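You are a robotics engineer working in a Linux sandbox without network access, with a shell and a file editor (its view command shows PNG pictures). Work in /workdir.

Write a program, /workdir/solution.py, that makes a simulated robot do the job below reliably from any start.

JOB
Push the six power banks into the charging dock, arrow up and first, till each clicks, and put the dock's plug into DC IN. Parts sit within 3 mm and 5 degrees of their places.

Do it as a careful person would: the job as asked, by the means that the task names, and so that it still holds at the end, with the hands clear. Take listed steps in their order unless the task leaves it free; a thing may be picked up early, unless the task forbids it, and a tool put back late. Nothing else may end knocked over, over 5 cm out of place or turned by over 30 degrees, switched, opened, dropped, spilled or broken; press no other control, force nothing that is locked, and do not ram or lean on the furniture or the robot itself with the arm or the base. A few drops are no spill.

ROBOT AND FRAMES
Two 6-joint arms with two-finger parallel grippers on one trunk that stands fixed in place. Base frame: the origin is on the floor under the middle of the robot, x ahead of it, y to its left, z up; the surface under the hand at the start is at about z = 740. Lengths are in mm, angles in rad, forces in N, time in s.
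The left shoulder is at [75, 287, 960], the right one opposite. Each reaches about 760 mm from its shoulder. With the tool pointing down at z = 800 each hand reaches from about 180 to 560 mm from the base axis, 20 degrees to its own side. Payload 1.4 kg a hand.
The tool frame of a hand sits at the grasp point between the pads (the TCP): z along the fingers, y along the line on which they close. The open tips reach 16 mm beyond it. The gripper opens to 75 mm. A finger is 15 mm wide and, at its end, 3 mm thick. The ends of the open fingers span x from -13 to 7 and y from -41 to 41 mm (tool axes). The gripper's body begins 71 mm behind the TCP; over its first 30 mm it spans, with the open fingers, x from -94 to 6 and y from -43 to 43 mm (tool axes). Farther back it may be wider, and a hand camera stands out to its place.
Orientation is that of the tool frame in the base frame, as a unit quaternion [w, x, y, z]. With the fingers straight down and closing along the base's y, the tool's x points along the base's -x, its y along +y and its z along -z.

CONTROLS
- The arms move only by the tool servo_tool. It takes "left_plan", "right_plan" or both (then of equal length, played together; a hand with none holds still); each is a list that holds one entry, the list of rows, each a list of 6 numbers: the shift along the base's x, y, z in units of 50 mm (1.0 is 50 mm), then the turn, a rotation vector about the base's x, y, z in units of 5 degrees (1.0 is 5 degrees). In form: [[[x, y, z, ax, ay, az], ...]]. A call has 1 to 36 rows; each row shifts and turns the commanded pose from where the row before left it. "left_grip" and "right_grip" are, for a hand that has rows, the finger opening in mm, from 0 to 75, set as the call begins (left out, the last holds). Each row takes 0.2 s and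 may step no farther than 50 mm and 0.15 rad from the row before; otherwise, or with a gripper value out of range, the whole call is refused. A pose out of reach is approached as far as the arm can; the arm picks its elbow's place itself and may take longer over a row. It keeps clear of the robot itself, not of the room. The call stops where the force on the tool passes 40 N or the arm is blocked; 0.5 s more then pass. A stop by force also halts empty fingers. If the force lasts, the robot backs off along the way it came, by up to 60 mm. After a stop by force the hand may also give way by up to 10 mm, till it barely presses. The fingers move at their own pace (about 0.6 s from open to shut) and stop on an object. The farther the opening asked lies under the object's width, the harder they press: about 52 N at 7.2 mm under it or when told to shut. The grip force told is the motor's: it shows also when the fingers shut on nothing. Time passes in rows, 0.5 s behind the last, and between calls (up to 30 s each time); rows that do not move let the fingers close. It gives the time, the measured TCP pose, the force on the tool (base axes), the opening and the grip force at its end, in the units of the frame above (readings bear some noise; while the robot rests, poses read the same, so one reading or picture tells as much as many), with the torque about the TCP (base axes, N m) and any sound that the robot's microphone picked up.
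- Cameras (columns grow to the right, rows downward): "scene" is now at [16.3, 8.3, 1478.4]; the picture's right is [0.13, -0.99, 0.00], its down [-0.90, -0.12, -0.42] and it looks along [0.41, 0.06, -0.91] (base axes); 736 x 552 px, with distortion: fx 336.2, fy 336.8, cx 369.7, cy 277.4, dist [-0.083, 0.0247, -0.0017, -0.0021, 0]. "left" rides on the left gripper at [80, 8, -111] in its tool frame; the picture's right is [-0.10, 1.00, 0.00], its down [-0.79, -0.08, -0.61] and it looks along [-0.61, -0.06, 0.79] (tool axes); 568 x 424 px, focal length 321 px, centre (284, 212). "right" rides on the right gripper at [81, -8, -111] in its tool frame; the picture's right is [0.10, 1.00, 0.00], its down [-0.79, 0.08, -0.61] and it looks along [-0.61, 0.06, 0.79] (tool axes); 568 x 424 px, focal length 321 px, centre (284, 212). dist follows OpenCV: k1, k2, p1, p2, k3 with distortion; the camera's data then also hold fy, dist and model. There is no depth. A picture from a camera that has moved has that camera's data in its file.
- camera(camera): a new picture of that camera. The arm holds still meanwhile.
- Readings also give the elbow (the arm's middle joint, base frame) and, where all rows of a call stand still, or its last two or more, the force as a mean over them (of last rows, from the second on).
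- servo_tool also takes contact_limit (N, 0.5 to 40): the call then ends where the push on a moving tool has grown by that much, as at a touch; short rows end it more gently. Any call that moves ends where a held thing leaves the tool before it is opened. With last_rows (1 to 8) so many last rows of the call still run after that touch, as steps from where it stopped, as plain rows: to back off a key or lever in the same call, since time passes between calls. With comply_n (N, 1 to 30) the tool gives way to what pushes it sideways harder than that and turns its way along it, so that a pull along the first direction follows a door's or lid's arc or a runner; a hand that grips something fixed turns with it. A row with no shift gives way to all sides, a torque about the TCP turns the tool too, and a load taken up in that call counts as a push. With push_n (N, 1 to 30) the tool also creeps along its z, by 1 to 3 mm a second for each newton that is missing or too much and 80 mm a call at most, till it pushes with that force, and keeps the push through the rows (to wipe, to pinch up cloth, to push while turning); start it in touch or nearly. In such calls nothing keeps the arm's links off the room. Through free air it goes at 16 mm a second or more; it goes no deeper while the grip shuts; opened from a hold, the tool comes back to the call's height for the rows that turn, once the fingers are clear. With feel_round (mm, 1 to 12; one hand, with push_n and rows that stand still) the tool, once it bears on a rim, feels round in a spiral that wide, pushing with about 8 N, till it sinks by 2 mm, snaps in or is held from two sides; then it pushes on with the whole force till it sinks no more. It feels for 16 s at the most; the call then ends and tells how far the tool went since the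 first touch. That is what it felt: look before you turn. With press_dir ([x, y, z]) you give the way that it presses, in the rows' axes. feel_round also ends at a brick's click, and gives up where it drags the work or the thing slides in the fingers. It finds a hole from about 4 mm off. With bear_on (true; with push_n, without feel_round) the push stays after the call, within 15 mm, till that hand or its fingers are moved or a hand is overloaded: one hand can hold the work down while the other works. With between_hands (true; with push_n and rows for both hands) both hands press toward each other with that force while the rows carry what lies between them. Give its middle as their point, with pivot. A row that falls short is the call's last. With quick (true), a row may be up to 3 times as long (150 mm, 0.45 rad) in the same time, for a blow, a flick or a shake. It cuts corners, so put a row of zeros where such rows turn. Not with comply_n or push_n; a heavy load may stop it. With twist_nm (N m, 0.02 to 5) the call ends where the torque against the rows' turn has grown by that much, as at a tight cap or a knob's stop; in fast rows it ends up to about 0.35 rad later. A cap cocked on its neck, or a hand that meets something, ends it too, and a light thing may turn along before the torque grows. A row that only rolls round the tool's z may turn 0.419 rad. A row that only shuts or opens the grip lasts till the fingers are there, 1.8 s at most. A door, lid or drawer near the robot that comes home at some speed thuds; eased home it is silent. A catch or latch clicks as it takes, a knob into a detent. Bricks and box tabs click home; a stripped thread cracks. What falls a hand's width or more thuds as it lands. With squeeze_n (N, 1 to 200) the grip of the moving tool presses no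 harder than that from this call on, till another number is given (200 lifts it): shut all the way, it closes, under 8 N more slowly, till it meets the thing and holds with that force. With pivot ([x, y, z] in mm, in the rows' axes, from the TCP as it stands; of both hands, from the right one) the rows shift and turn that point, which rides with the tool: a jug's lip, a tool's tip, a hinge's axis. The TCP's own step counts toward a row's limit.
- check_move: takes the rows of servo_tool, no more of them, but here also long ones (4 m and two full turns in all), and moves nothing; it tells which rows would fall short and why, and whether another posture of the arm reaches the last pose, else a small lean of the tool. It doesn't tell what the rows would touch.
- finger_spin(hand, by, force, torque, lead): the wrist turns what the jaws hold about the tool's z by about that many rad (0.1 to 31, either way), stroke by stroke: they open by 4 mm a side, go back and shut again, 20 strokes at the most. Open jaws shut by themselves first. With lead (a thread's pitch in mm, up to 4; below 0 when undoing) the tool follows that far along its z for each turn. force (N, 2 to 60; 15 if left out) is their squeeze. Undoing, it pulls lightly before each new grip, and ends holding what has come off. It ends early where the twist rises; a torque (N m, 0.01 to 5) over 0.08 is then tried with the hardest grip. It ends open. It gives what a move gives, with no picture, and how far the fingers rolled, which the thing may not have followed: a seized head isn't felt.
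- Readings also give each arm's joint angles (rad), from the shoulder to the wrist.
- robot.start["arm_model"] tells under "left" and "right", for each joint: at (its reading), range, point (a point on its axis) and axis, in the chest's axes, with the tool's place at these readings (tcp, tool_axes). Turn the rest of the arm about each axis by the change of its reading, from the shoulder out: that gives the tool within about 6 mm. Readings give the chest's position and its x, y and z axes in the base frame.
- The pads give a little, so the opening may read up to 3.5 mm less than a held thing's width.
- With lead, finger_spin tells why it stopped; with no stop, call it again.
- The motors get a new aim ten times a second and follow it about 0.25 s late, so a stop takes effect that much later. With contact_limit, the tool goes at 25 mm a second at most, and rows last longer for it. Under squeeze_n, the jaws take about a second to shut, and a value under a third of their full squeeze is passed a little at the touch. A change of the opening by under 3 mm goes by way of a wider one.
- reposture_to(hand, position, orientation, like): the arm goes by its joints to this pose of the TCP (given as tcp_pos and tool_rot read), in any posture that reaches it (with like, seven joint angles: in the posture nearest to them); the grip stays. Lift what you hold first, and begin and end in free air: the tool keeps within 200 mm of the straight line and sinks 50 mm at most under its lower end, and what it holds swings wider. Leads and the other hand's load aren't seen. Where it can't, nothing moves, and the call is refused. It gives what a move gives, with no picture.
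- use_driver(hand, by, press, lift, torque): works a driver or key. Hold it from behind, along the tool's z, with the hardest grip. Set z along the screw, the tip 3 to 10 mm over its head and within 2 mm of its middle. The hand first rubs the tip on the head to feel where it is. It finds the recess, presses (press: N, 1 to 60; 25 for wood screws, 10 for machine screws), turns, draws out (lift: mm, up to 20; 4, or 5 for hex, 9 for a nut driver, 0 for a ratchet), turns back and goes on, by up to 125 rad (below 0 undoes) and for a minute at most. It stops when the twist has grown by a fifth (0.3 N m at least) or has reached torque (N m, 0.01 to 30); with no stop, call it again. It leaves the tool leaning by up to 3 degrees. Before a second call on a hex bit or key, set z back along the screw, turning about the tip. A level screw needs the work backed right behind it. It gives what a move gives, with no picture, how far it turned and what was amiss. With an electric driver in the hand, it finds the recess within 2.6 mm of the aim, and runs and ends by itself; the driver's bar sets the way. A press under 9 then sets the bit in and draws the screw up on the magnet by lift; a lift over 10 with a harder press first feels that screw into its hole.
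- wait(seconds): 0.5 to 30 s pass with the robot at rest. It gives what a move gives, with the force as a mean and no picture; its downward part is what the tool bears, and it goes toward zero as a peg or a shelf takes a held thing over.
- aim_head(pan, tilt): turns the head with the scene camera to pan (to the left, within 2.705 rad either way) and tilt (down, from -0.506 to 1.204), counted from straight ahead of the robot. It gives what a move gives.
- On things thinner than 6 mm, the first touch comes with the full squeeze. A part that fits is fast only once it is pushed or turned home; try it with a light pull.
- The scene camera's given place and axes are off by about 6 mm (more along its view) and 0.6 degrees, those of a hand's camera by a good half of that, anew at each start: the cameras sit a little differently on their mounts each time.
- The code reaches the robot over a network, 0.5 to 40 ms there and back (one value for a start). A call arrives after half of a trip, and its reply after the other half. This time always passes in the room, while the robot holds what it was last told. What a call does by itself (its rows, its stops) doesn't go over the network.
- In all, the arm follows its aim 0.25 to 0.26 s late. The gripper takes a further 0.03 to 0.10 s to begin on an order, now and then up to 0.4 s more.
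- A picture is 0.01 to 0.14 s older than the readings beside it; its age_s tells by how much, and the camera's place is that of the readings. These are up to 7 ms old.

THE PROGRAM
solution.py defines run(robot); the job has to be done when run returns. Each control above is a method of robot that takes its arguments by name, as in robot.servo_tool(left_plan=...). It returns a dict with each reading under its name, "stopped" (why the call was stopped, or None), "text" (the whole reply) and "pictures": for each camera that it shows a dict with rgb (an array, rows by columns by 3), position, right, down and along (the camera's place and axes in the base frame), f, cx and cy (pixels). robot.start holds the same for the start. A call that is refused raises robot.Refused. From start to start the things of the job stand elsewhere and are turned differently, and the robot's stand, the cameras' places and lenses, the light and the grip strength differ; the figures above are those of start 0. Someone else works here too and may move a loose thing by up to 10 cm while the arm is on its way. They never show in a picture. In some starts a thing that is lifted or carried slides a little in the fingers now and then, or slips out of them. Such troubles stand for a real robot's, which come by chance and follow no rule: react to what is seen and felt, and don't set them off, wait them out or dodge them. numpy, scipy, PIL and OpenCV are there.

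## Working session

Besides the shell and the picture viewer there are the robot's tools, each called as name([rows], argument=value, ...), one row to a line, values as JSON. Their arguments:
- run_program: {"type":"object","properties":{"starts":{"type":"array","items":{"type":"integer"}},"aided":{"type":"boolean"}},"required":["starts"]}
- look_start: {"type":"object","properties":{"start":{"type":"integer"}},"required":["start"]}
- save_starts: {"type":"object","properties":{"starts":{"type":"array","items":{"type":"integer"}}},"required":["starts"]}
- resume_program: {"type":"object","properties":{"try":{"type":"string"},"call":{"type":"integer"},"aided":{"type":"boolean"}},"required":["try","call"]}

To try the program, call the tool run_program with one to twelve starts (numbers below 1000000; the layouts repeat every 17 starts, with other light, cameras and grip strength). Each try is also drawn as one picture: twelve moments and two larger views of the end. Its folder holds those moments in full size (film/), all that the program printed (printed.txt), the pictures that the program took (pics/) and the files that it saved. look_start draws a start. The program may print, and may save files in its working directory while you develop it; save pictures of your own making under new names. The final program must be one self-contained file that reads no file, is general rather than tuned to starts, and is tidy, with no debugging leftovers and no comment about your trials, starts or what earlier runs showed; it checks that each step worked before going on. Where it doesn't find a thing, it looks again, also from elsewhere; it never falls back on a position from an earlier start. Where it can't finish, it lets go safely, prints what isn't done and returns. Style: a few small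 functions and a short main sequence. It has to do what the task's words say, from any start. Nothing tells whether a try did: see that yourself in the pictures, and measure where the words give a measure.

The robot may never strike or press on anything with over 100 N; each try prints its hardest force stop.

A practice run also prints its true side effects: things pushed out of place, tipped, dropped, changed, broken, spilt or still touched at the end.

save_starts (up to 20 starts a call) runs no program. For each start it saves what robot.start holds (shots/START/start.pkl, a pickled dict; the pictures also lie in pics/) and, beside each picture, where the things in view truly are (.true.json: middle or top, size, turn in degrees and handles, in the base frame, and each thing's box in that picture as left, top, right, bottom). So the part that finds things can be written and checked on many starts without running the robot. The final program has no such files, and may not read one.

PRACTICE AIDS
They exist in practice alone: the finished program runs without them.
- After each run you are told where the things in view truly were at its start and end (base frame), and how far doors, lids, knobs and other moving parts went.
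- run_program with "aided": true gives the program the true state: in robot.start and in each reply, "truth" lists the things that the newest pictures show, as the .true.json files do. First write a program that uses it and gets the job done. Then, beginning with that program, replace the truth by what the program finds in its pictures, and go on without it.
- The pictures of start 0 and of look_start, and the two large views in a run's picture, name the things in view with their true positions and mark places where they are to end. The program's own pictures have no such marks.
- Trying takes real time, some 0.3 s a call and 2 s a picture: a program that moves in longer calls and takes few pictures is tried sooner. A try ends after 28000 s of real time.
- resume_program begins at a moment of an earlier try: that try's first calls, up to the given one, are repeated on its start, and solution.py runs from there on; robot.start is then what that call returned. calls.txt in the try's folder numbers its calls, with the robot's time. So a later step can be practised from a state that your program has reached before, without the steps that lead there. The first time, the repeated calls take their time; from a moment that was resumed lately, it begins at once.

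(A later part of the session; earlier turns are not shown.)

View /workdir/tmp/m0.png

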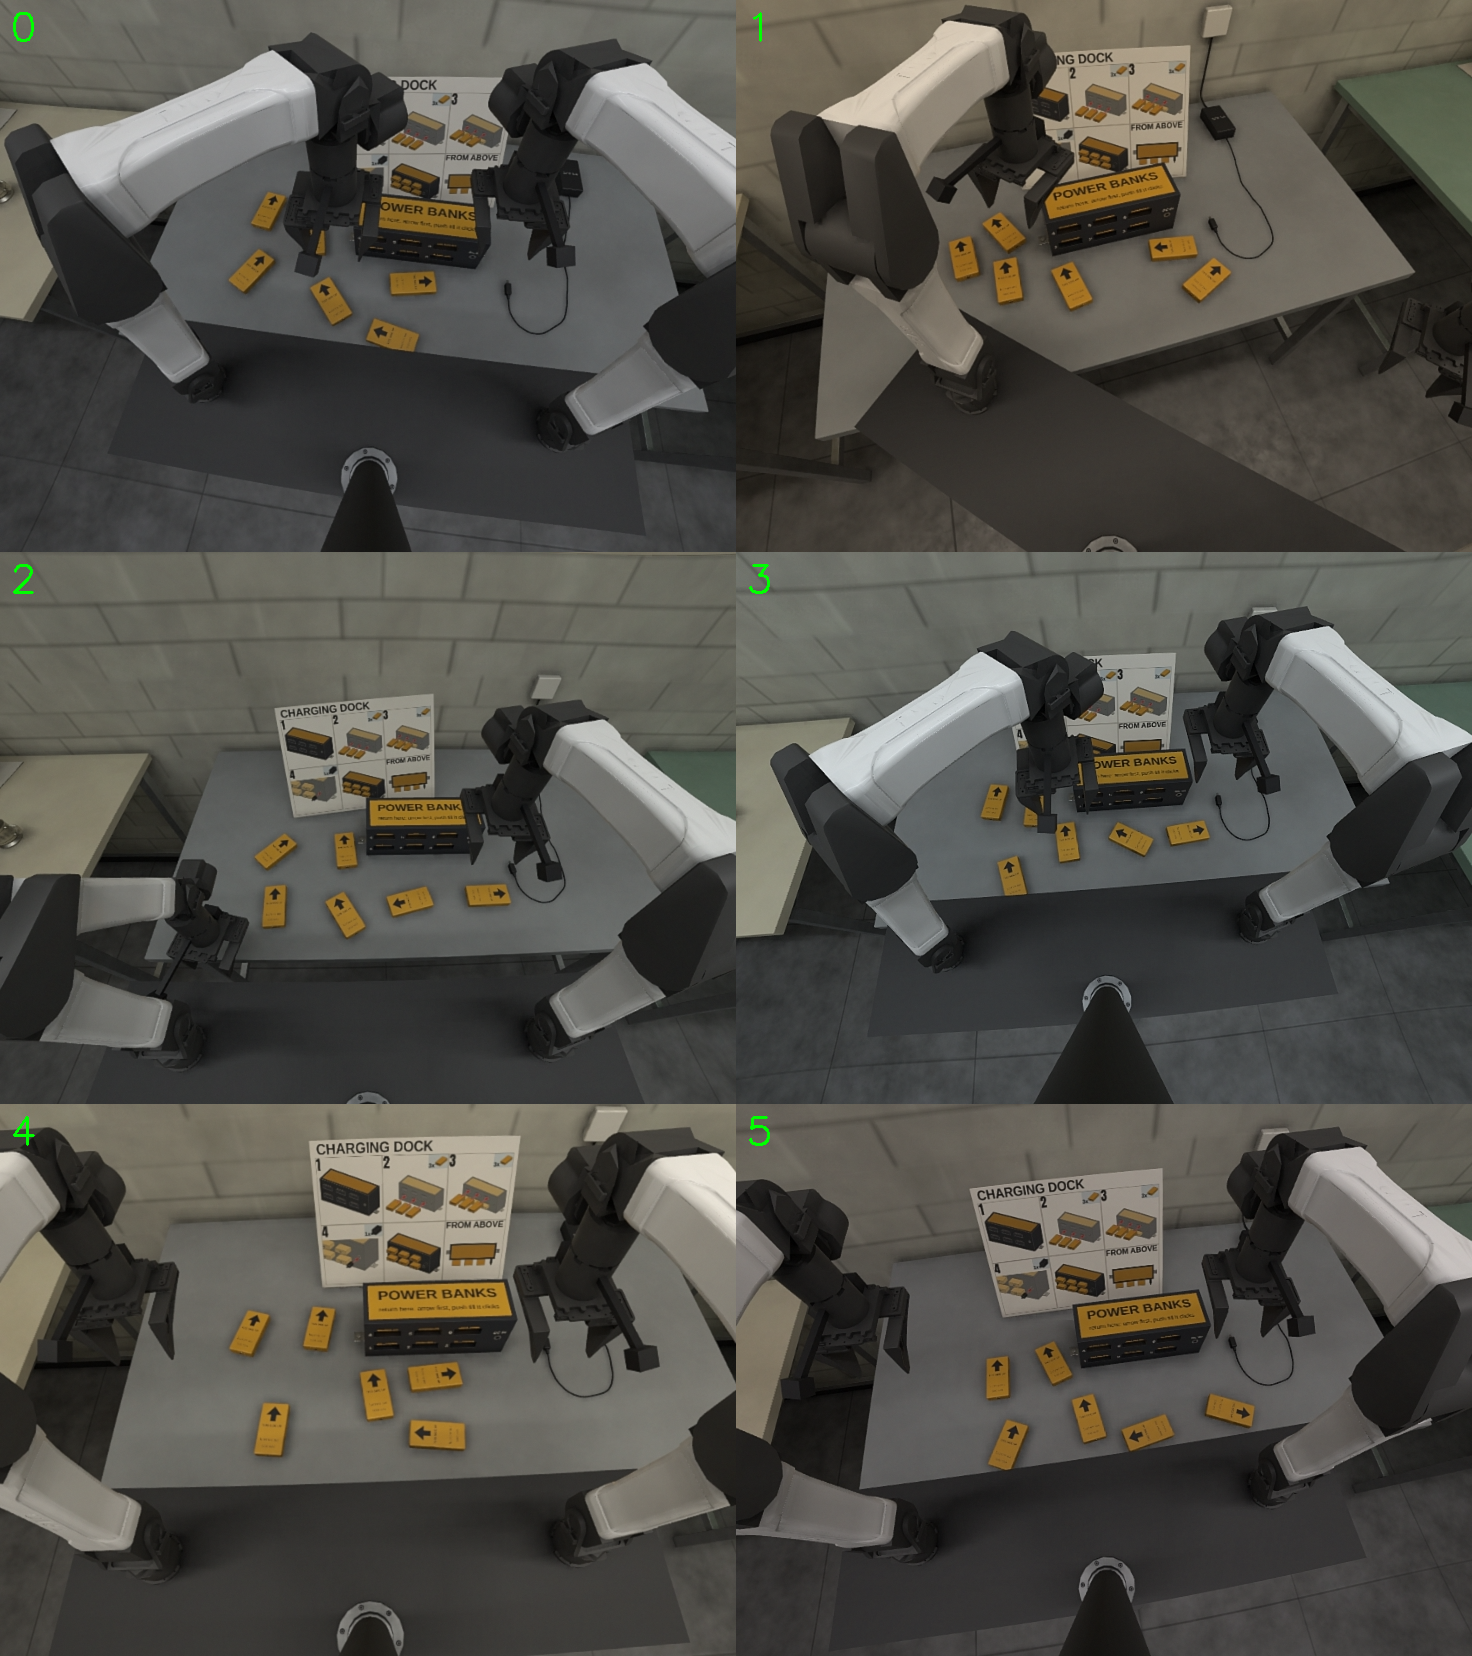

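View /workdir/tmp/m1.png

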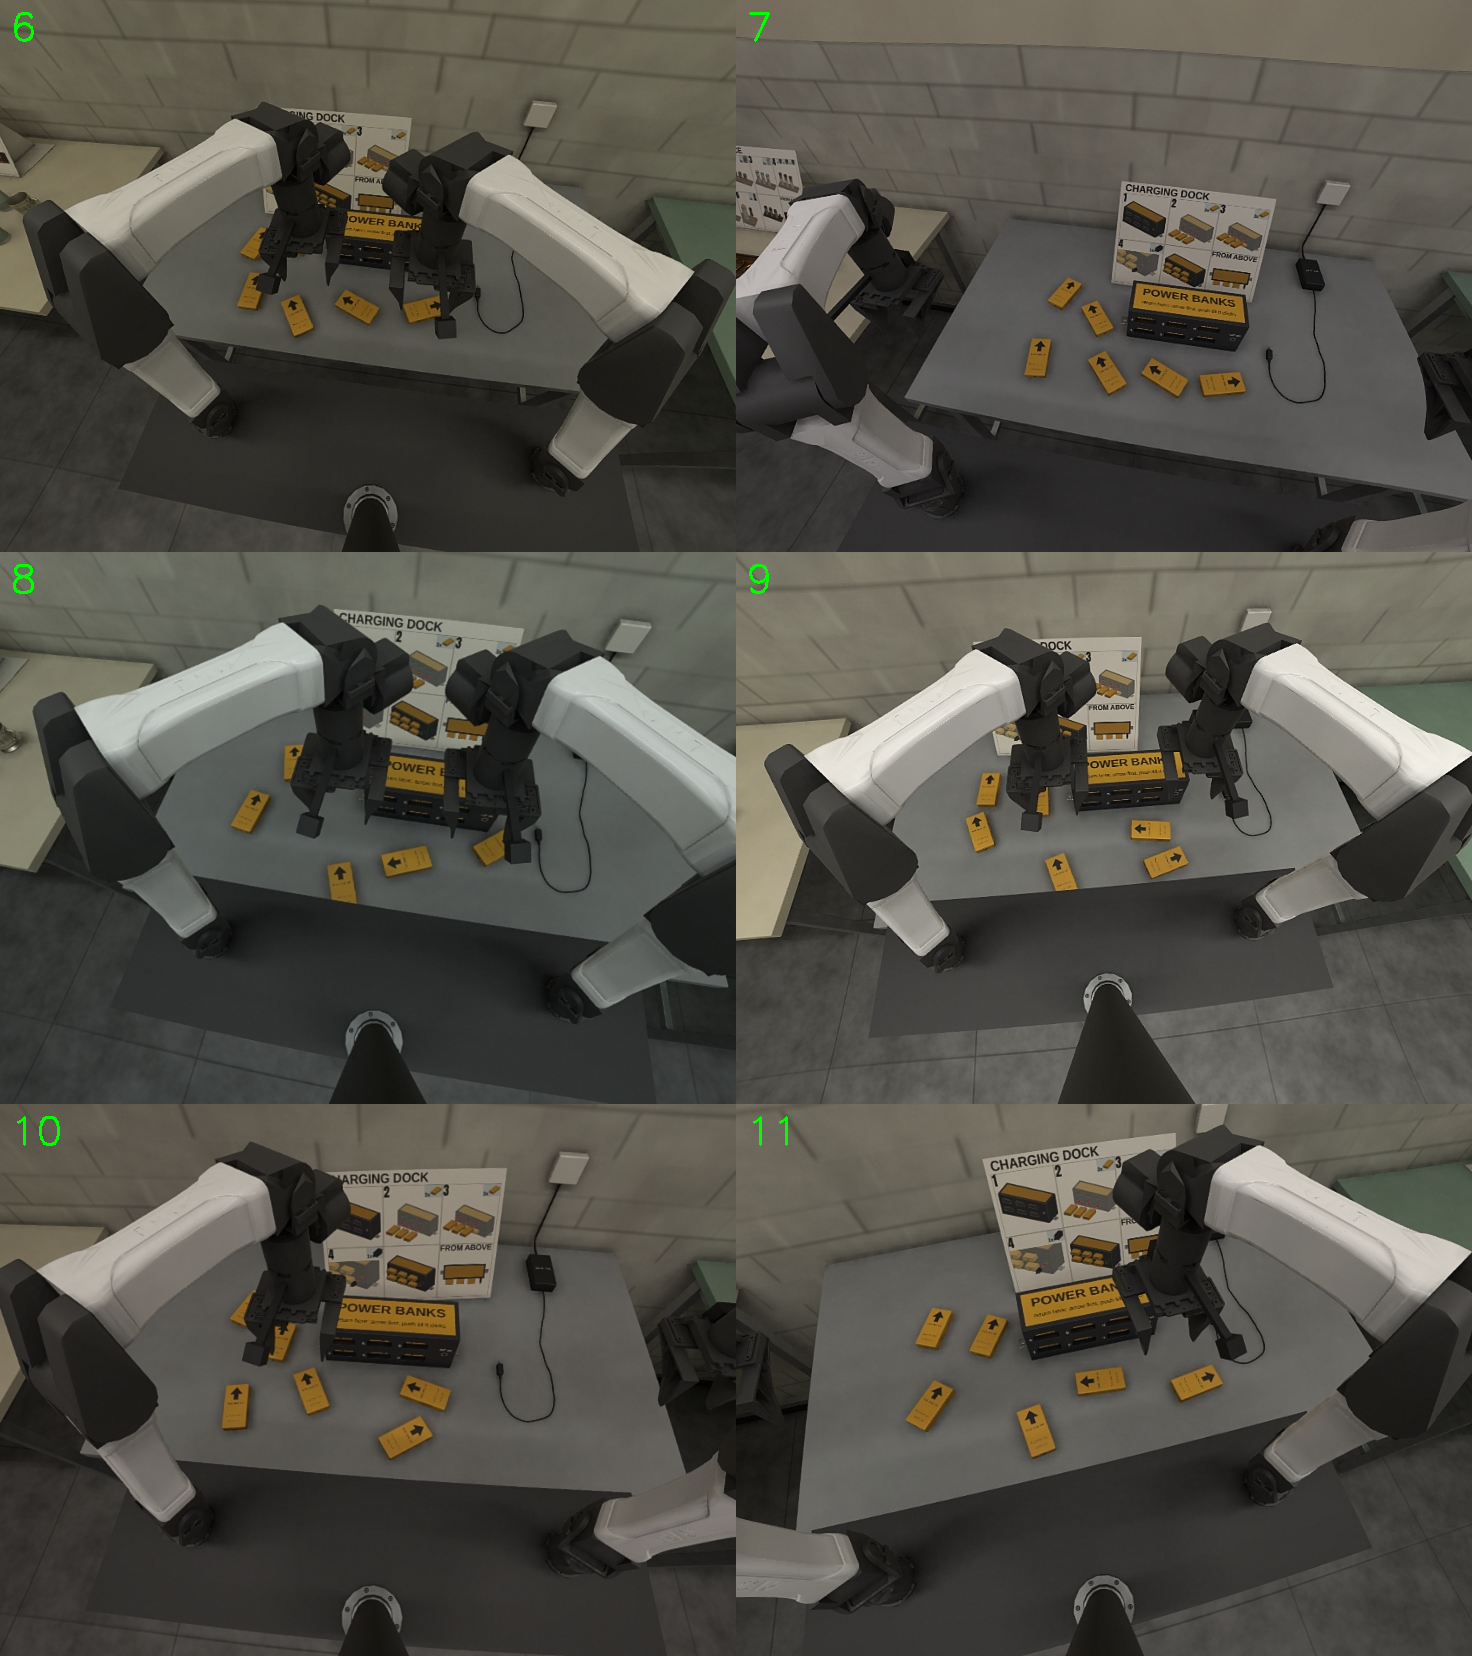

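View /workdir/tmp/m2.png

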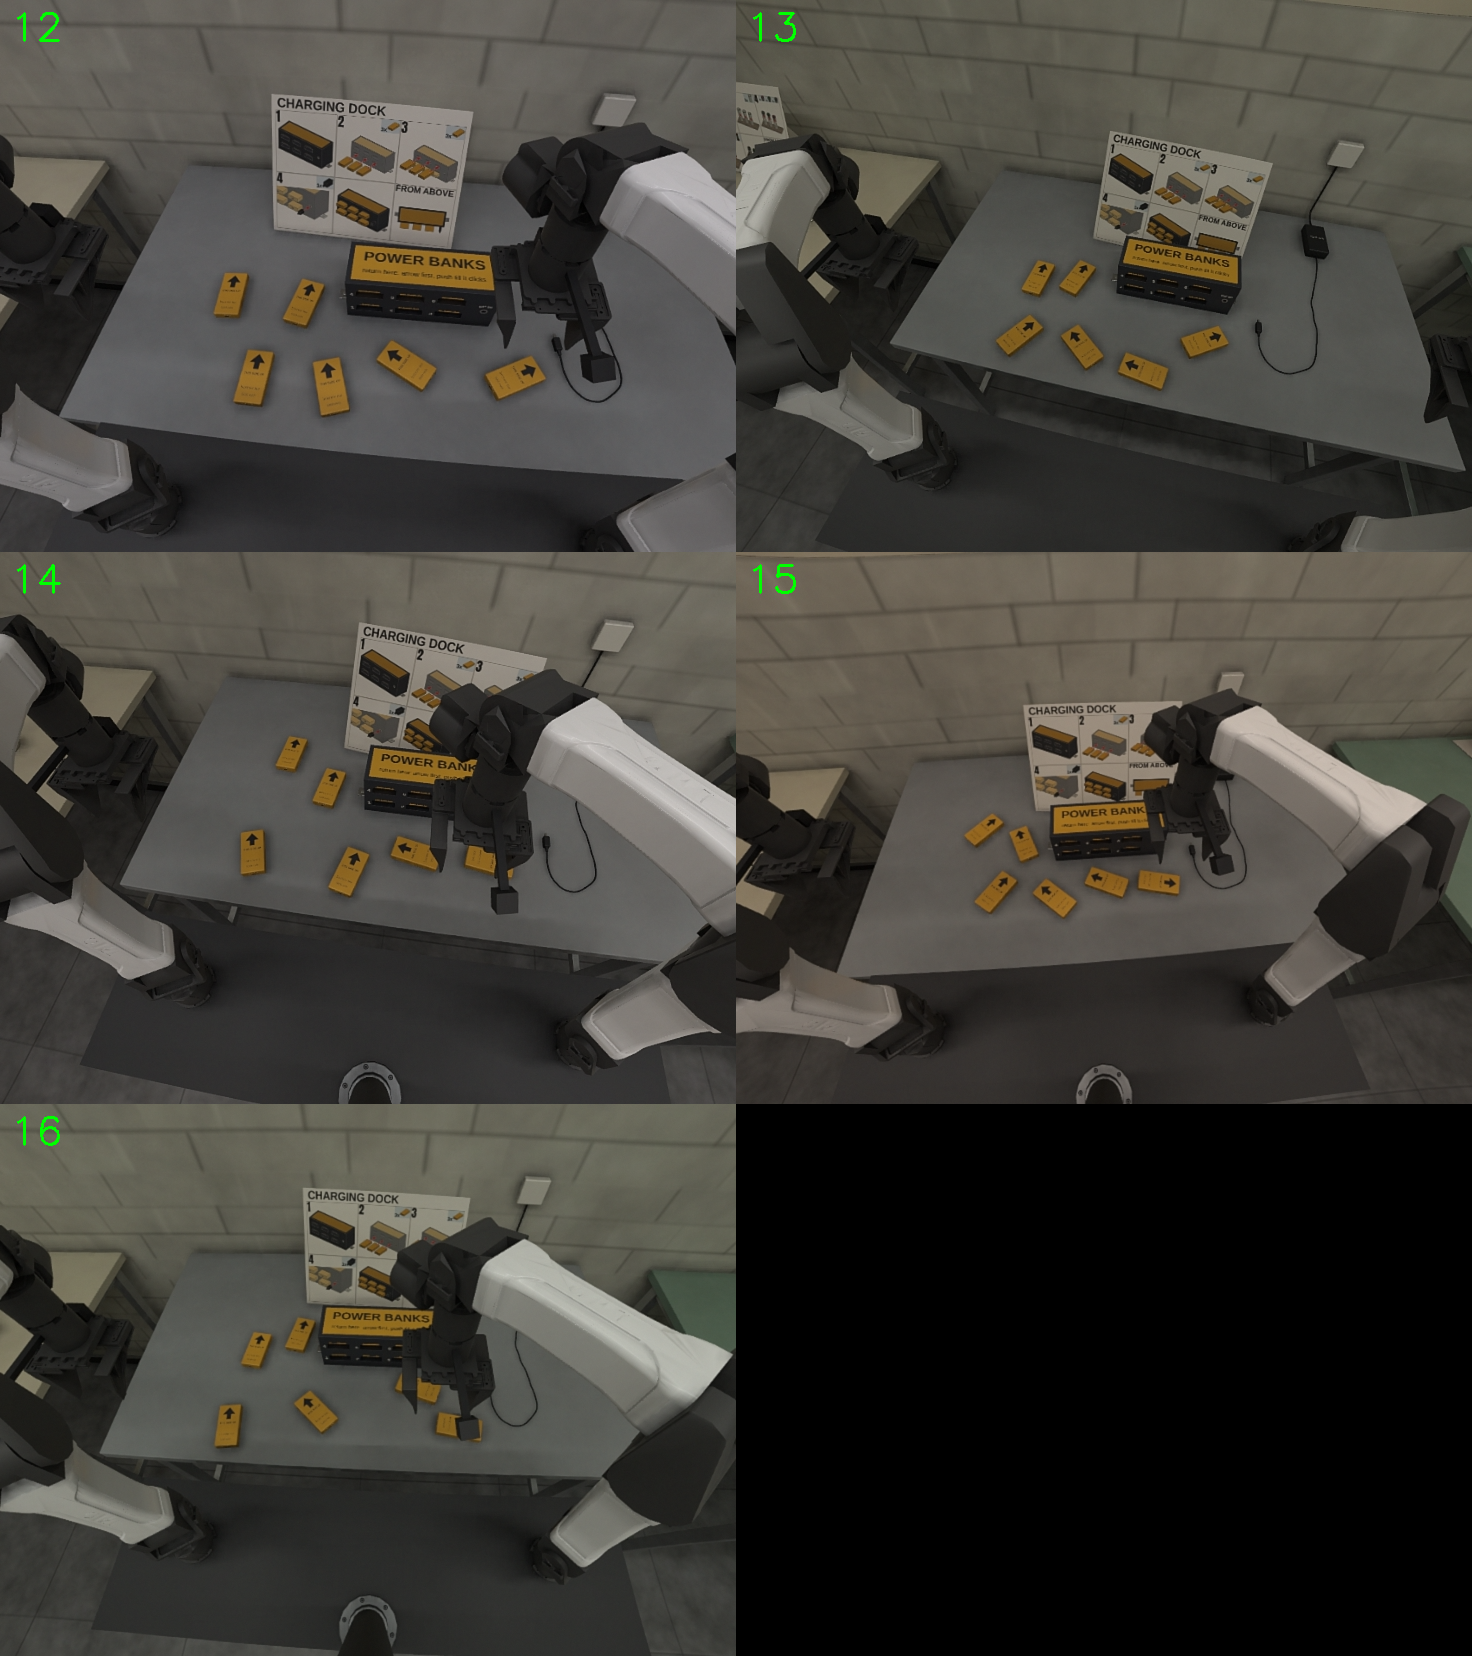

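```bash
cd /workdir; cat > tmp/kin.py <<'E'
import numpy as np, pickle
from scipy.spatial.transform import Rotation as Rot
from scipy.optimize import least_squares
def fk(m,q):
    R=np.eye(3);t=np.zeros(3);pts=[]
    for i in range(7):
        a=np.array(m['axis'][i],float)
        p=np.array(m['point'][i],float)
        pts.append(R@p+t)
        if not a.any(): continue
        Ri=Rot.from_rotvec(a/np.linalg.norm(a)*(q[i]-m['at'][i])).as_matrix()
        t=t+R@(p-Ri@p); R=R@Ri
    return R@np.array(m['tcp'])+t+[0,0,960], R@np.array(m['tool_axes']).T, np.array(pts)+[0,0,960]
def tool(yaw,tilt):
    return (Rot.from_euler('z',yaw,degrees=True)*Rot.from_euler('y',-tilt,degrees=True)).as_matrix()@np.diag([-1.,1,-1])
def ik(m,p,R,q0=None):
    idx=[0,1,3,4,5,6]
    lo=np.array(m['range'])[idx,0];hi=np.array(m['range'])[idx,1]
    def res(x):
        q=np.zeros(7);q[idx]=x
        a,B,_=fk(m,q)
        return np.r_[a-p,200*Rot.from_matrix(B@R.T).as_rotvec()]
    x0=np.array(m['at'] if q0 is None else q0)[idx]
    r=least_squares(res,np.clip(x0,lo+1e-3,hi-1e-3),bounds=(lo,hi))
    q=np.zeros(7);q[idx]=r.x
    return q,np.linalg.norm(r.fun)
if __name__=='__main__':
    s=pickle.load(open('shots/0/start.pkl','rb'))
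    np.set_printoptions(precision=2,suppress=True,linewidth=150)
    for h in ['left','right']:
        m=s['arm_model'][h]
        p,R,pts=fk(m,[0,0,0,np.pi/2,0,np.pi/2,0]);print(h,p,R,pts,sep='\n')
    m=s['arm_model']['left']
    for tilt in [0,15,25,35]:
      for yaw in [0,-45,45,80,-80]:
        print('tilt',tilt,'yaw',yaw)
        for x in range(650,150,-75):
            print(x,''.join('#' if ik(m,np.array([x,y,755.]),tool(yaw,tilt))[1]<1 else '.' for y in range(600,-401,-100)))
E
python3 tmp/kin.py > tmp/reach.txt; head -26 tmp/reach.txt; tail -n +25 tmp/reach.txt | python3 -c "
import sys
L=[l.rstrip() for l in sys.stdin]
i=[k for k,l in enumerate(L) if l.startswith('tilt')]
B=[L[k:k+8] for k in i]
for r in range(4):
    for j in range(8): print('   '.join(b[j].ljust(18) for b in B[r*5:r*5+5]))
"
```

```text
left
[ 565.3   300.1  1240.01]
[[-0. -0.  1.]
 [ 0.  1.  0.]
 [-1.  0. -0.]]
[[  60.    300.    919.1 ]
 [  80.06  299.98  960.  ]
 [  80.06  299.98  960.  ]
 [  80.04  299.99 1224.01]
 [ 325.    299.98 1283.98]
 [ 398.98  300.04 1323.46]
 [ 434.3   300.01 1284.04]]
right
[ 565.32 -300.03 1240.02]
[[ 0.  0.  1.]
 [-0.  1. -0.]
 [-1.  0.  0.]]
[[  60.   -300.    919.1 ]
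 [  79.99 -299.97  960.  ]
 [  79.99 -299.97  960.  ]
 [  80.04 -299.96 1223.99]
 [ 325.   -299.98 1284.  ]
 [ 398.99 -300.04 1323.5 ]
 [ 434.31 -299.98 1283.98]]
tilt 0 yaw 0
650 ...........
tilt 0 yaw 0         tilt 0 yaw -45       tilt 0 yaw 45        tilt 0 yaw 80        tilt 0 yaw -80    
650 ...........      650 ...........      650 ...........      650 ...........      650 ...........   
575 ...........      575 ...........      575 ...........      575 ...##......      575 ..##.......   
500 .#####.....      500 .#####.....      500 .#####.....      500 .######....      500 ######.....   
425 #######....      425 #######....      425 #######....      425 #######....      425 #######....   
350 ########...      350 #######....      350 ########...      350 ######.....      350 .#######...   
275 ########...      275 ########...      275 #########..      275 ######.....      275 .#######...   
200 #########..      200 ########...      200 #########..      200 #####......      200 ..######...   
tilt 15 yaw 0        tilt 15 yaw -45      tilt 15 yaw 45       tilt 15 yaw 80       tilt 15 yaw -80   
650 ...........      650 ...........      650 ...........      650 ...........      650 ...........   
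575 .#####.....      575 ..####.....      575 .####......      575 ..###......      575 ..###......   
500 #######....      500 #######....      500 #######....      500 ######.....      500 .######....   
425 ########...      425 ########...      425 #######....      425 ######.....      425 .#######...   
350 ########...      350 ########...      350 ########...      350 ######.....      350 .#######...   
275 ########...      275 #########..      275 ########...      275 #####......      275 ..#######..   
200 #########..      200 #########..      200 ########...      200 #####......      200 ..#######..   
tilt 25 yaw 0        tilt 25 yaw -45      tilt 25 yaw 45       tilt 25 yaw 80       tilt 25 yaw -80   
650 ...#.......      650 ...........      650 ...........      650 ...........      650 ...........   
575 .#####.....      575 .######....      575 ######.....      575 .####......      575 ..####.....   
500 #######....      500 ########...      500 #######....      500 ######.....      500 .######....   
425 ########...      425 ########...      425 #######....      425 ######.....      425 .#######...   
350 ########...      350 #########..      350 ########...      350 #####......      350 ..#######..   
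275 #########..      275 #########..      275 ########...      275 #####......      275 ..#######..   
200 ###.#####..      200 #########..      200 #######....      200 ####.......      200 ...######..   
tilt 35 yaw 0        tilt 35 yaw -45      tilt 35 yaw 45       tilt 35 yaw 80       tilt 35 yaw -80   
650 .#####.....      650 ...###.....      650 .###.......      650 ...........      650 ...........   
575 #######....      575 .######....      575 ######.....      575 #####......      575 ..#####....   
500 ########...      500 ########...      500 #######....      500 ######.....      500 .#######...   
425 ########...      425 #########..      425 #######....      425 #####......      425 ..#######..   
350 #########..      350 #########..      350 ########...      350 #####......      350 ..#######..   
275 #########..      275 #########..      275 ########...      275 ####.......      275 ...#######.   
200 ##...####..      200 .##..#####.      200 ##..##.....      200 ####.......      200 ...#######.   
```

```bash
cd /workdir; cat > solution.py <<'E'
import numpy as np, pickle
from scipy.spatial.transform import Rotation as Rot
LOG=[]
def tool(yaw,tilt):
    return (Rot.from_euler('z',yaw,degrees=True)*Rot.from_euler('y',-tilt,degrees=True)).as_matrix()@np.diag([-1.,1,-1])
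def q2R(q): return Rot.from_quat([q[1],q[2],q[3],q[0]]).as_matrix()
def run(robot):
    st={'r':robot.start}
    def call(n,**k):
        r=getattr(robot,n)(**k); st['r']=r; LOG.append((n,k,r)); return r
    def move(h,p,R,grip=None):
        r=st['r']; p0=np.array(r[h+'_tcp_pos']); R0=q2R(r[h+'_tool_rot'])
        d=np.array(p)-p0; w=Rot.from_matrix(R@R0.T).as_rotvec()
        n=int(max(1,np.ceil(np.linalg.norm(d)/25),np.ceil(np.linalg.norm(w)/0.1)))
        rows=[list(d/n/50)+list(np.degrees(w)/n/5)]*n
        k={h+'_plan':[rows]}
        if grip is not None: k[h+'_grip']=grip
        r=call('servo_tool',**k)
        print(h,'aim',p,'got',r[h+'_tcp_pos'],np.degrees(Rot.from_matrix(q2R(r[h+'_tool_rot'])@R.T).as_rotvec()).round(1),r['stopped'],r[h+'_ft_force'],list(r.get('pictures',{})))
        return r
    r=move('left',[280,430,1020],tool(0,0)); print(r['text'], r.keys())
    move('right',[280,-430,1020],tool(0,0))
    r=call('camera',camera='scene'); print(r['text'], r.keys())
    r=call('aim_head',pan=0.0,tilt=0.95); print(r['text'], list(r.get('pictures',{})))
    call('camera',camera='scene')
    move('right',[330,-100,950],tool(10,25)); call('camera',camera='right')
    move('right',[480,-50,950],tool(10,40)); call('camera',camera='right')
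    move('right',[340,-60,880],tool(10,25)); call('camera',camera='right')
    move('right',[350,-60,820],tool(10,25)); call('camera',camera='right')
    move('right',[370,-130,810],tool(10,25)); call('camera',camera='right')
    move('right',[380,-170,800],tool(10,25)); call('camera',camera='right');call('camera',camera='scene')
    move('right',[360,-269,830],tool(0,25)); call('camera',camera='right')
    move('right',[360,-269,790],tool(0,25)); call('camera',camera='right')
    move('right',[340,-269,790],tool(0,0),grip=0); call('camera',camera='right')
    move('right',[340,-269,900],tool(0,0),grip=50); call('camera',camera='right')
    pickle.dump(LOG,open('log.pkl','wb'))
E
```

```text
(no output)
```

run_program(starts=[0], aided=true)

```text
start 0: the program crashed; ended at 7 s after 5 calls; force stops 0; side effects: none; picture: runs/003_start0/film.png
truly, at the start (base frame, mm): rental power bank middle [438.0, 203.0, 749.0], turned -77.0 degrees; rental power bank middle [498.0, 333.0, 749.0], turned -100.0 degrees; rental power bank middle [277.0, 131.0, 749.0], turned -50.0 degrees; rental power bank middle [327.0, 329.0, 749.0], turned -119.0 degrees; rental power bank middle [212.0, -15.0, 749.0], turned -13.0 degrees; rental power bank middle [344.0, -48.0, 749.0], turned -169.0 degrees; dock plug middle [365.0, -269.0, 747.0], turned -89.0 degrees; dock cord middle [415.0, -390.0, 743.0]; dock leaflet middle [654.0, -20.0, 873.0], turned -81.0 degrees
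truly, at the end (base frame, mm): rental power bank middle [438.0, 203.0, 749.0], turned -77.0 degrees; rental power bank middle [498.0, 333.0, 749.0], turned -100.0 degrees; rental power bank middle [277.0, 131.0, 749.0], turned -50.0 degrees; rental power bank middle [327.0, 329.0, 749.0], turned -119.0 degrees; rental power bank middle [212.0, -15.0, 749.0], turned -13.0 degrees; rental power bank middle [344.0, -48.0, 749.0], turned -169.0 degrees; dock plug middle [365.0, -269.0, 747.0], turned -89.0 degrees; dock cord middle [415.0, -390.0, 743.0]
74, 1.473, 1.576, -0.463]
left_elbow: [99.9, 321.0, 1223.5]
right_tcp_pos: [295.3, -156.7, 1018.0]
right_tool_rot: [0.003, 0.0, 1.0, 0.004]
right_ft_force: [-0.1, 0.2, -0.1]
right_moment: [-0.01, -0.01, 0.01]
right_finger_gap: 74.8
right_gripper_force: 0.1
right_joint angles: [0.471, 0.162, 0.0, 1.497, 1.475, 1.566, 0.469]
right_elbow: [117.8, -274.2, 1221.6]
left joints allow a turn about the tool's z of: [1.571, -2.618]
chest position: [0.0, -0.1, 960.0]
chest axes: [[1.0, 0.0, 0.0], [0.0, 1.0, 0.0], [0.0, 0.0, 1.0]]
head pan, tilt: [0.133, 1.14] dict_keys(['stopped', 'text', 'time', 'left_tcp_pos', 'left_tool_rot', 'left_ft_force', 'left_moment', 'left_finger_gap', 'left_gripper_force', 'left_joint angles', 'left_elbow', 'right_tcp_pos', 'right_tool_rot', 'right_ft_force', 'right_moment', 'right_finger_gap', 'right_gripper_force', 'right_joint angles', 'right_elbow', "left joints allow a turn about the tool's z of", 'chest position', 'chest axes', 'head pan, tilt', 'truth', 'pictures'])
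right aim [280, -430, 1020] got [278.9, -430.7, 1020.3] [-0.5 -0.1  0. ] None [-2.3, 2.1, -2.1] []
taken dict_keys(['stopped', 'text', 'taken', 'truth', 'pictures'])
time: 7.3
left_tcp_pos: [279.2, 431.9, 1018.6]
left_tool_rot: [-0.001, 0.0, 1.0, 0.002]
left_ft_force: [-0.1, -0.9, -0.6]
left_moment: [0.07, 0.0, -0.01]
left_finger_gap: 74.8
left_gripper_force: 0.1
left_joint angles: [-0.463, 0.094, 0.0, 1.574, 1.473, 1.574, -0.463]
left_elbow: [99.9, 321.0, 1223.5]
right_tcp_pos: [279.0, -430.7, 1020.3]
right_tool_rot: [0.001, 0.0, 1.0, -0.004]
right_ft_force: [-2.2, 0.3, -1.0]
right_moment: [-0.06, 0.0, -0.03]
right_finger_gap: 74.8
right_gripper_force: 0.0
right_joint angles: [-0.457, 0.087, 0.0, 1.574, 1.475, 1.576, -0.457]
right_elbow: [101.0, -319.7, 1224.1]
chest position: [0.0, -0.1, 960.0]
chest axes: [[1.0, 0.0, 0.0], [0.0, 1.0, 0.0], [0.0, 0.0, 1.0]]
head pan, tilt: [0.002, 0.949] []
Traceback (most recent call last):
  File "solution.py", line 26, in run
    move('right',[330,-100,950],tool(10,25)); call('camera',camera='right')
    ~~~~^^^^^^^^^^^^^^^^^^^^^^^^^^^^^^^^^^^^
  File "solution.py", line 12, in move
    r=st['r']; p0=np.array(r[h+'_tcp_pos']); R0=q2R(r[h+'_tool_rot'])
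                           ~^^^^^^^^^^^^^^
KeyError: 'right_tcp_pos'
```

```bash
cd /workdir; sed -i "s/r=getattr(robot,n)(\*\*k); st\['r'\]=r;/r=getattr(robot,n)(**k); st['r']=r if 'time' in r else st['r'];/; s/; print(r\['text'\].*$//" solution.py
```

```text
(no output)
```

run_program(starts=[0], aided=true)

```text
start 0: the program ran to its end; ended at 25 s after 26 calls; force stops 2, the hardest at 56 N; side effects: none; picture: runs/004_start0/film.png
truly, at the start (base frame, mm): rental power bank middle [438.0, 203.0, 749.0], turned -77.0 degrees; rental power bank middle [498.0, 333.0, 749.0], turned -100.0 degrees; rental power bank middle [277.0, 131.0, 749.0], turned -50.0 degrees; rental power bank middle [327.0, 329.0, 749.0], turned -119.0 degrees; rental power bank middle [212.0, -15.0, 749.0], turned -13.0 degrees; rental power bank middle [344.0, -48.0, 749.0], turned -169.0 degrees; dock plug middle [365.0, -269.0, 747.0], turned -89.0 degrees; dock cord middle [415.0, -390.0, 743.0]; dock leaflet middle [654.0, -20.0, 873.0], turned -81.0 degrees
truly, at the end (base frame, mm): rental power bank middle [438.0, 203.0, 749.0], turned -77.0 degrees; rental power bank middle [498.0, 333.0, 749.0], turned -100.0 degrees; rental power bank middle [277.0, 131.0, 749.0], turned -50.0 degrees; rental power bank middle [327.0, 329.0, 749.0], turned -119.0 degrees; rental power bank middle [212.0, -15.0, 749.0], turned -13.0 degrees; rental power bank middle [344.0, -48.0, 749.0], turned -169.0 degrees; dock plug middle [365.0, -269.0, 747.0], turned -89.0 degrees; dock cord middle [415.0, -390.0, 743.0]; dock leaflet middle [654.0, -20.0, 873.0], turned -81.0 degrees
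left aim [280, 430, 1020] got [279.0, 431.9, 1018.8] [0.2 0.1 0. ] None [-2.0, -1.4, -2.1] []
right aim [280, -430, 1020] got [279.2, -430.8, 1019.9] [-0.5 -0.1  0. ] None [-3.4, 2.7, -2.8] []
right aim [330, -100, 950] got [329.4, -99.9, 949.7] [0.3 0.4 0.5] None [-3.1, -2.7, -1.7] []
right aim [480, -50, 950] got [480.8, -50.0, 950.7] [ 0.1 -0.1 -0.1] None [-0.7, -1.5, 1.0] []
right aim [340, -60, 880] got [340.5, -59.5, 878.9] [-0.2 -0.2 -0.1] None [3.2, 2.7, 0.1] []
right aim [350, -60, 820] got [348.2, -61.4, 821.9] [ 0.3  0.1 -0.3] None [1.1, 2.7, 0.7] []
right aim [370, -130, 810] got [350.3, -86.7, 822.7] [6.9 3.5 4.3] stopped in row 3 (right hand): the force on the tool passed its limit at 47 N (the readings are from after the stop); the commanded pose is now the measured one [-0.3, 5.1, 5.0] []
right aim [380, -170, 800] got [347.7, -93.0, 825.3] [10.6  4.5  6.9] stopped in row 4 (right hand): the force on the tool passed its limit at 56 N (the readings are from after the stop); the commanded pose is now the measured one [-2.9, 2.2, 6.1] []
right aim [360, -269, 830] got [363.5, -275.7, 826.6] [-2.  -0.1 -0.9] None [-0.6, 0.3, -1.2] []
right aim [360, -269, 790] got [360.6, -269.6, 789.7] [-0.3 -0.2 -0.3] None [-0.9, -0.4, 1.0] []
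right aim [340, -269, 790] got [340.3, -269.4, 791.3] [ 0.2 -0.1 -0.3] None [-1.3, -1.0, 1.2] []
right aim [340, -269, 900] got [338.8, -269.5, 899.1] [0.1 0.1 0.3] None [0.0, 0.3, -3.4] []
```

```bash
cd /workdir; ls runs/004_start0 runs/004_start0/pics | head -70; cat > tmp/mont.py <<'E'
import sys,cv2,numpy as np
out=sys.argv[1]; nc=int(sys.argv[2]); sc=float(sys.argv[3])
ims=[]
for f in sys.argv[4:]:
    im=cv2.imread(f)
    if 'scene' not in f and 'film' not in f: im=im[::-1,::-1]
    im=(255*(im/255.)**0.65).astype(np.uint8)
    im=cv2.resize(im,(int(568*sc),int(424*sc)),interpolation=cv2.INTER_CUBIC if sc>1 else cv2.INTER_AREA)
    cv2.putText(im,f.split('/')[-1][:-4],(5,20),0,.6,(0,255,0),2); ims.append(im)
while len(ims)%nc: ims.append(np.zeros_like(ims[0]))
cv2.imwrite(out,np.vstack([np.hstack(ims[i:i+nc]) for i in range(0,len(ims),nc)]))
E
python3 tmp/mont.py tmp/a.png 3 1 $(ls runs/004_start0/pics/*right.png | tail -n 10) $(ls runs/004_start0/pics/*scene.png | tail -n 2)
```

```text
runs/004_start0:
calls.txt
film
film.png
log.pkl
pics
printed.txt
solution.py

runs/004_start0/pics:
000_left.json
000_left.png
000_right.json
000_right.png
000_scene.json
000_scene.png
004_scene.json
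004_scene.png
006_scene.json
006_scene.png
008_right.json
008_right.png
011_right.json
011_right.png
013_right.json
013_right.png
015_right.json
015_right.png
017_right.json
017_right.png
020_right.json
020_right.png
021_scene.json
021_scene.png
023_right.json
023_right.png
025_right.json
025_right.png
027_right.json
027_right.png
030_right.json
030_right.png
```

View /workdir/tmp/a.png

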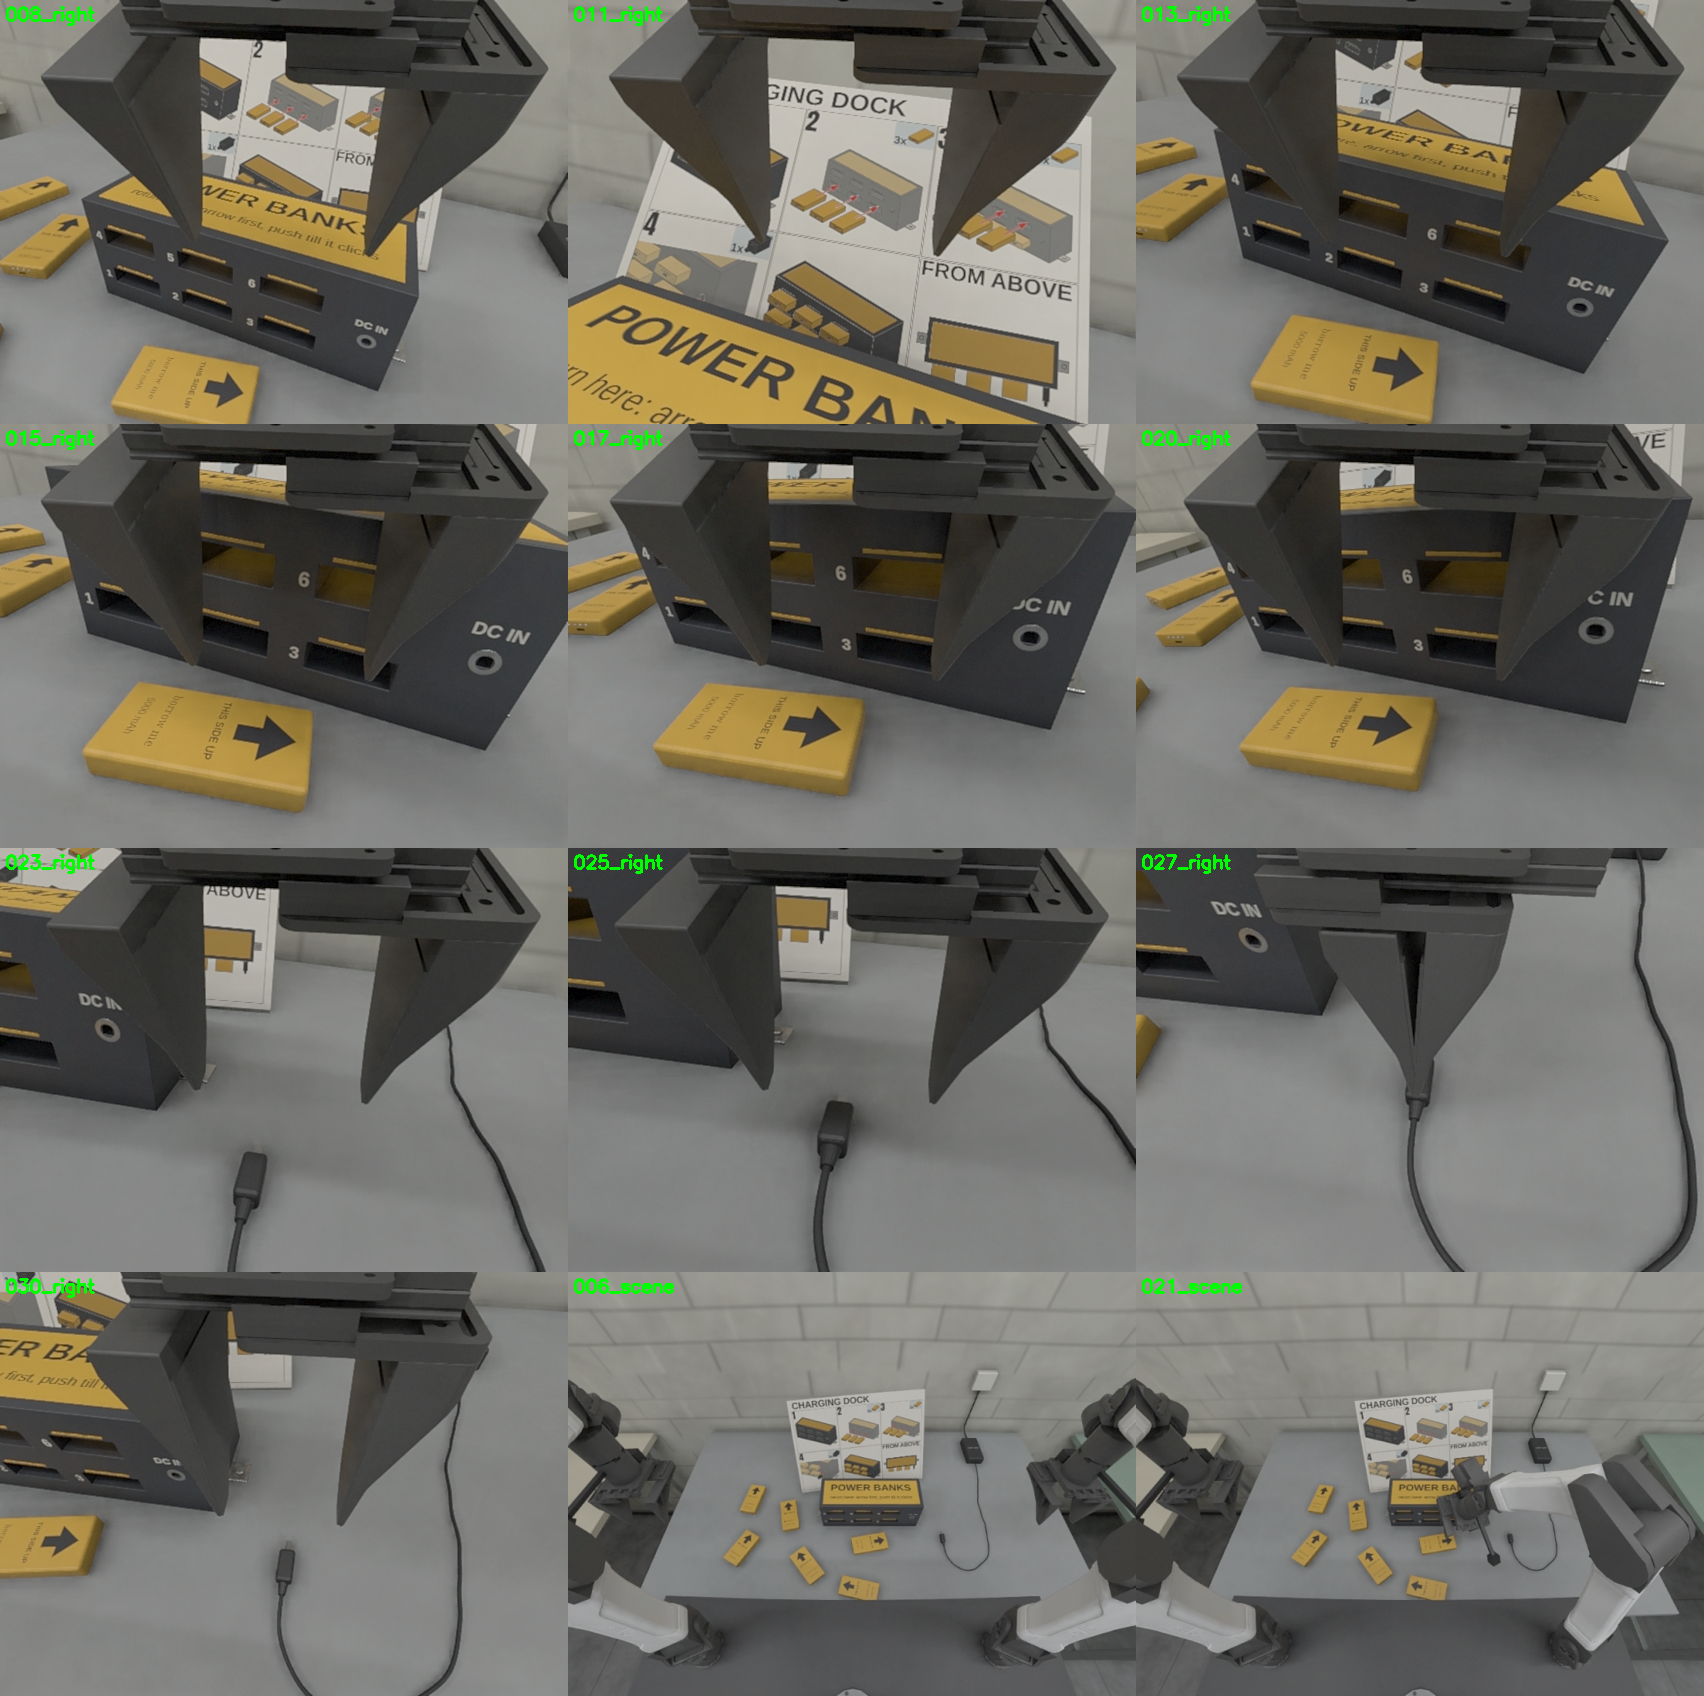

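```bash
cd /workdir; cat > tmp/zoom.py <<'E'
import sys,cv2,numpy as np
def zoom(f,x0,y0,x1,y1,s,flip=True,grid=20,gam=0.6):
    im=cv2.imread(f) if isinstance(f,str) else f
    if flip: im=im[::-1,::-1]
    im=(255*(im/255.)**gam).astype(np.uint8)
    im=cv2.resize(im[y0:y1,x0:x1],None,fx=s,fy=s,interpolation=cv2.INTER_CUBIC)
    if grid:
      for x in range(-(-x0//grid)*grid,x1,grid):
        X=int((x-x0+.5)*s); cv2.line(im,(X,0),(X,6),(0,255,0)); cv2.putText(im,str(x),(X-12,18),0,.4,(0,255,0))
        for y in range(-(-y0//grid)*grid,y1,grid): cv2.circle(im,(X,int((y-y0+.5)*s)),1,(0,255,0),-1)
      for y in range(-(-y0//grid)*grid,y1,grid):
        Y=int((y-y0+.5)*s); cv2.putText(im,str(y),(0,Y+4),0,.4,(0,255,0))
    return im
if __name__=='__main__':
    a=sys.argv
    cv2.imwrite(a[1],zoom(a[2],*map(int,a[3:8]),flip='scene' not in a[2]))
E
python3 tmp/zoom.py tmp/a.png runs/004_start0/pics/008_right.png 60 150 440 410 4
python3 tmp/zoom.py tmp/b.png runs/004_start0/pics/006_scene.png 310 255 480 335 8
python3 -c "
import cv2,sys
sys.path.insert(0,'tmp')
from zoom import zoom
cv2.imwrite('tmp/c.png',zoom('runs/004_start0/pics/011_right.png',40,80,540,424,2,grid=0,gam=.8))"
```

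```text
(no output)
```

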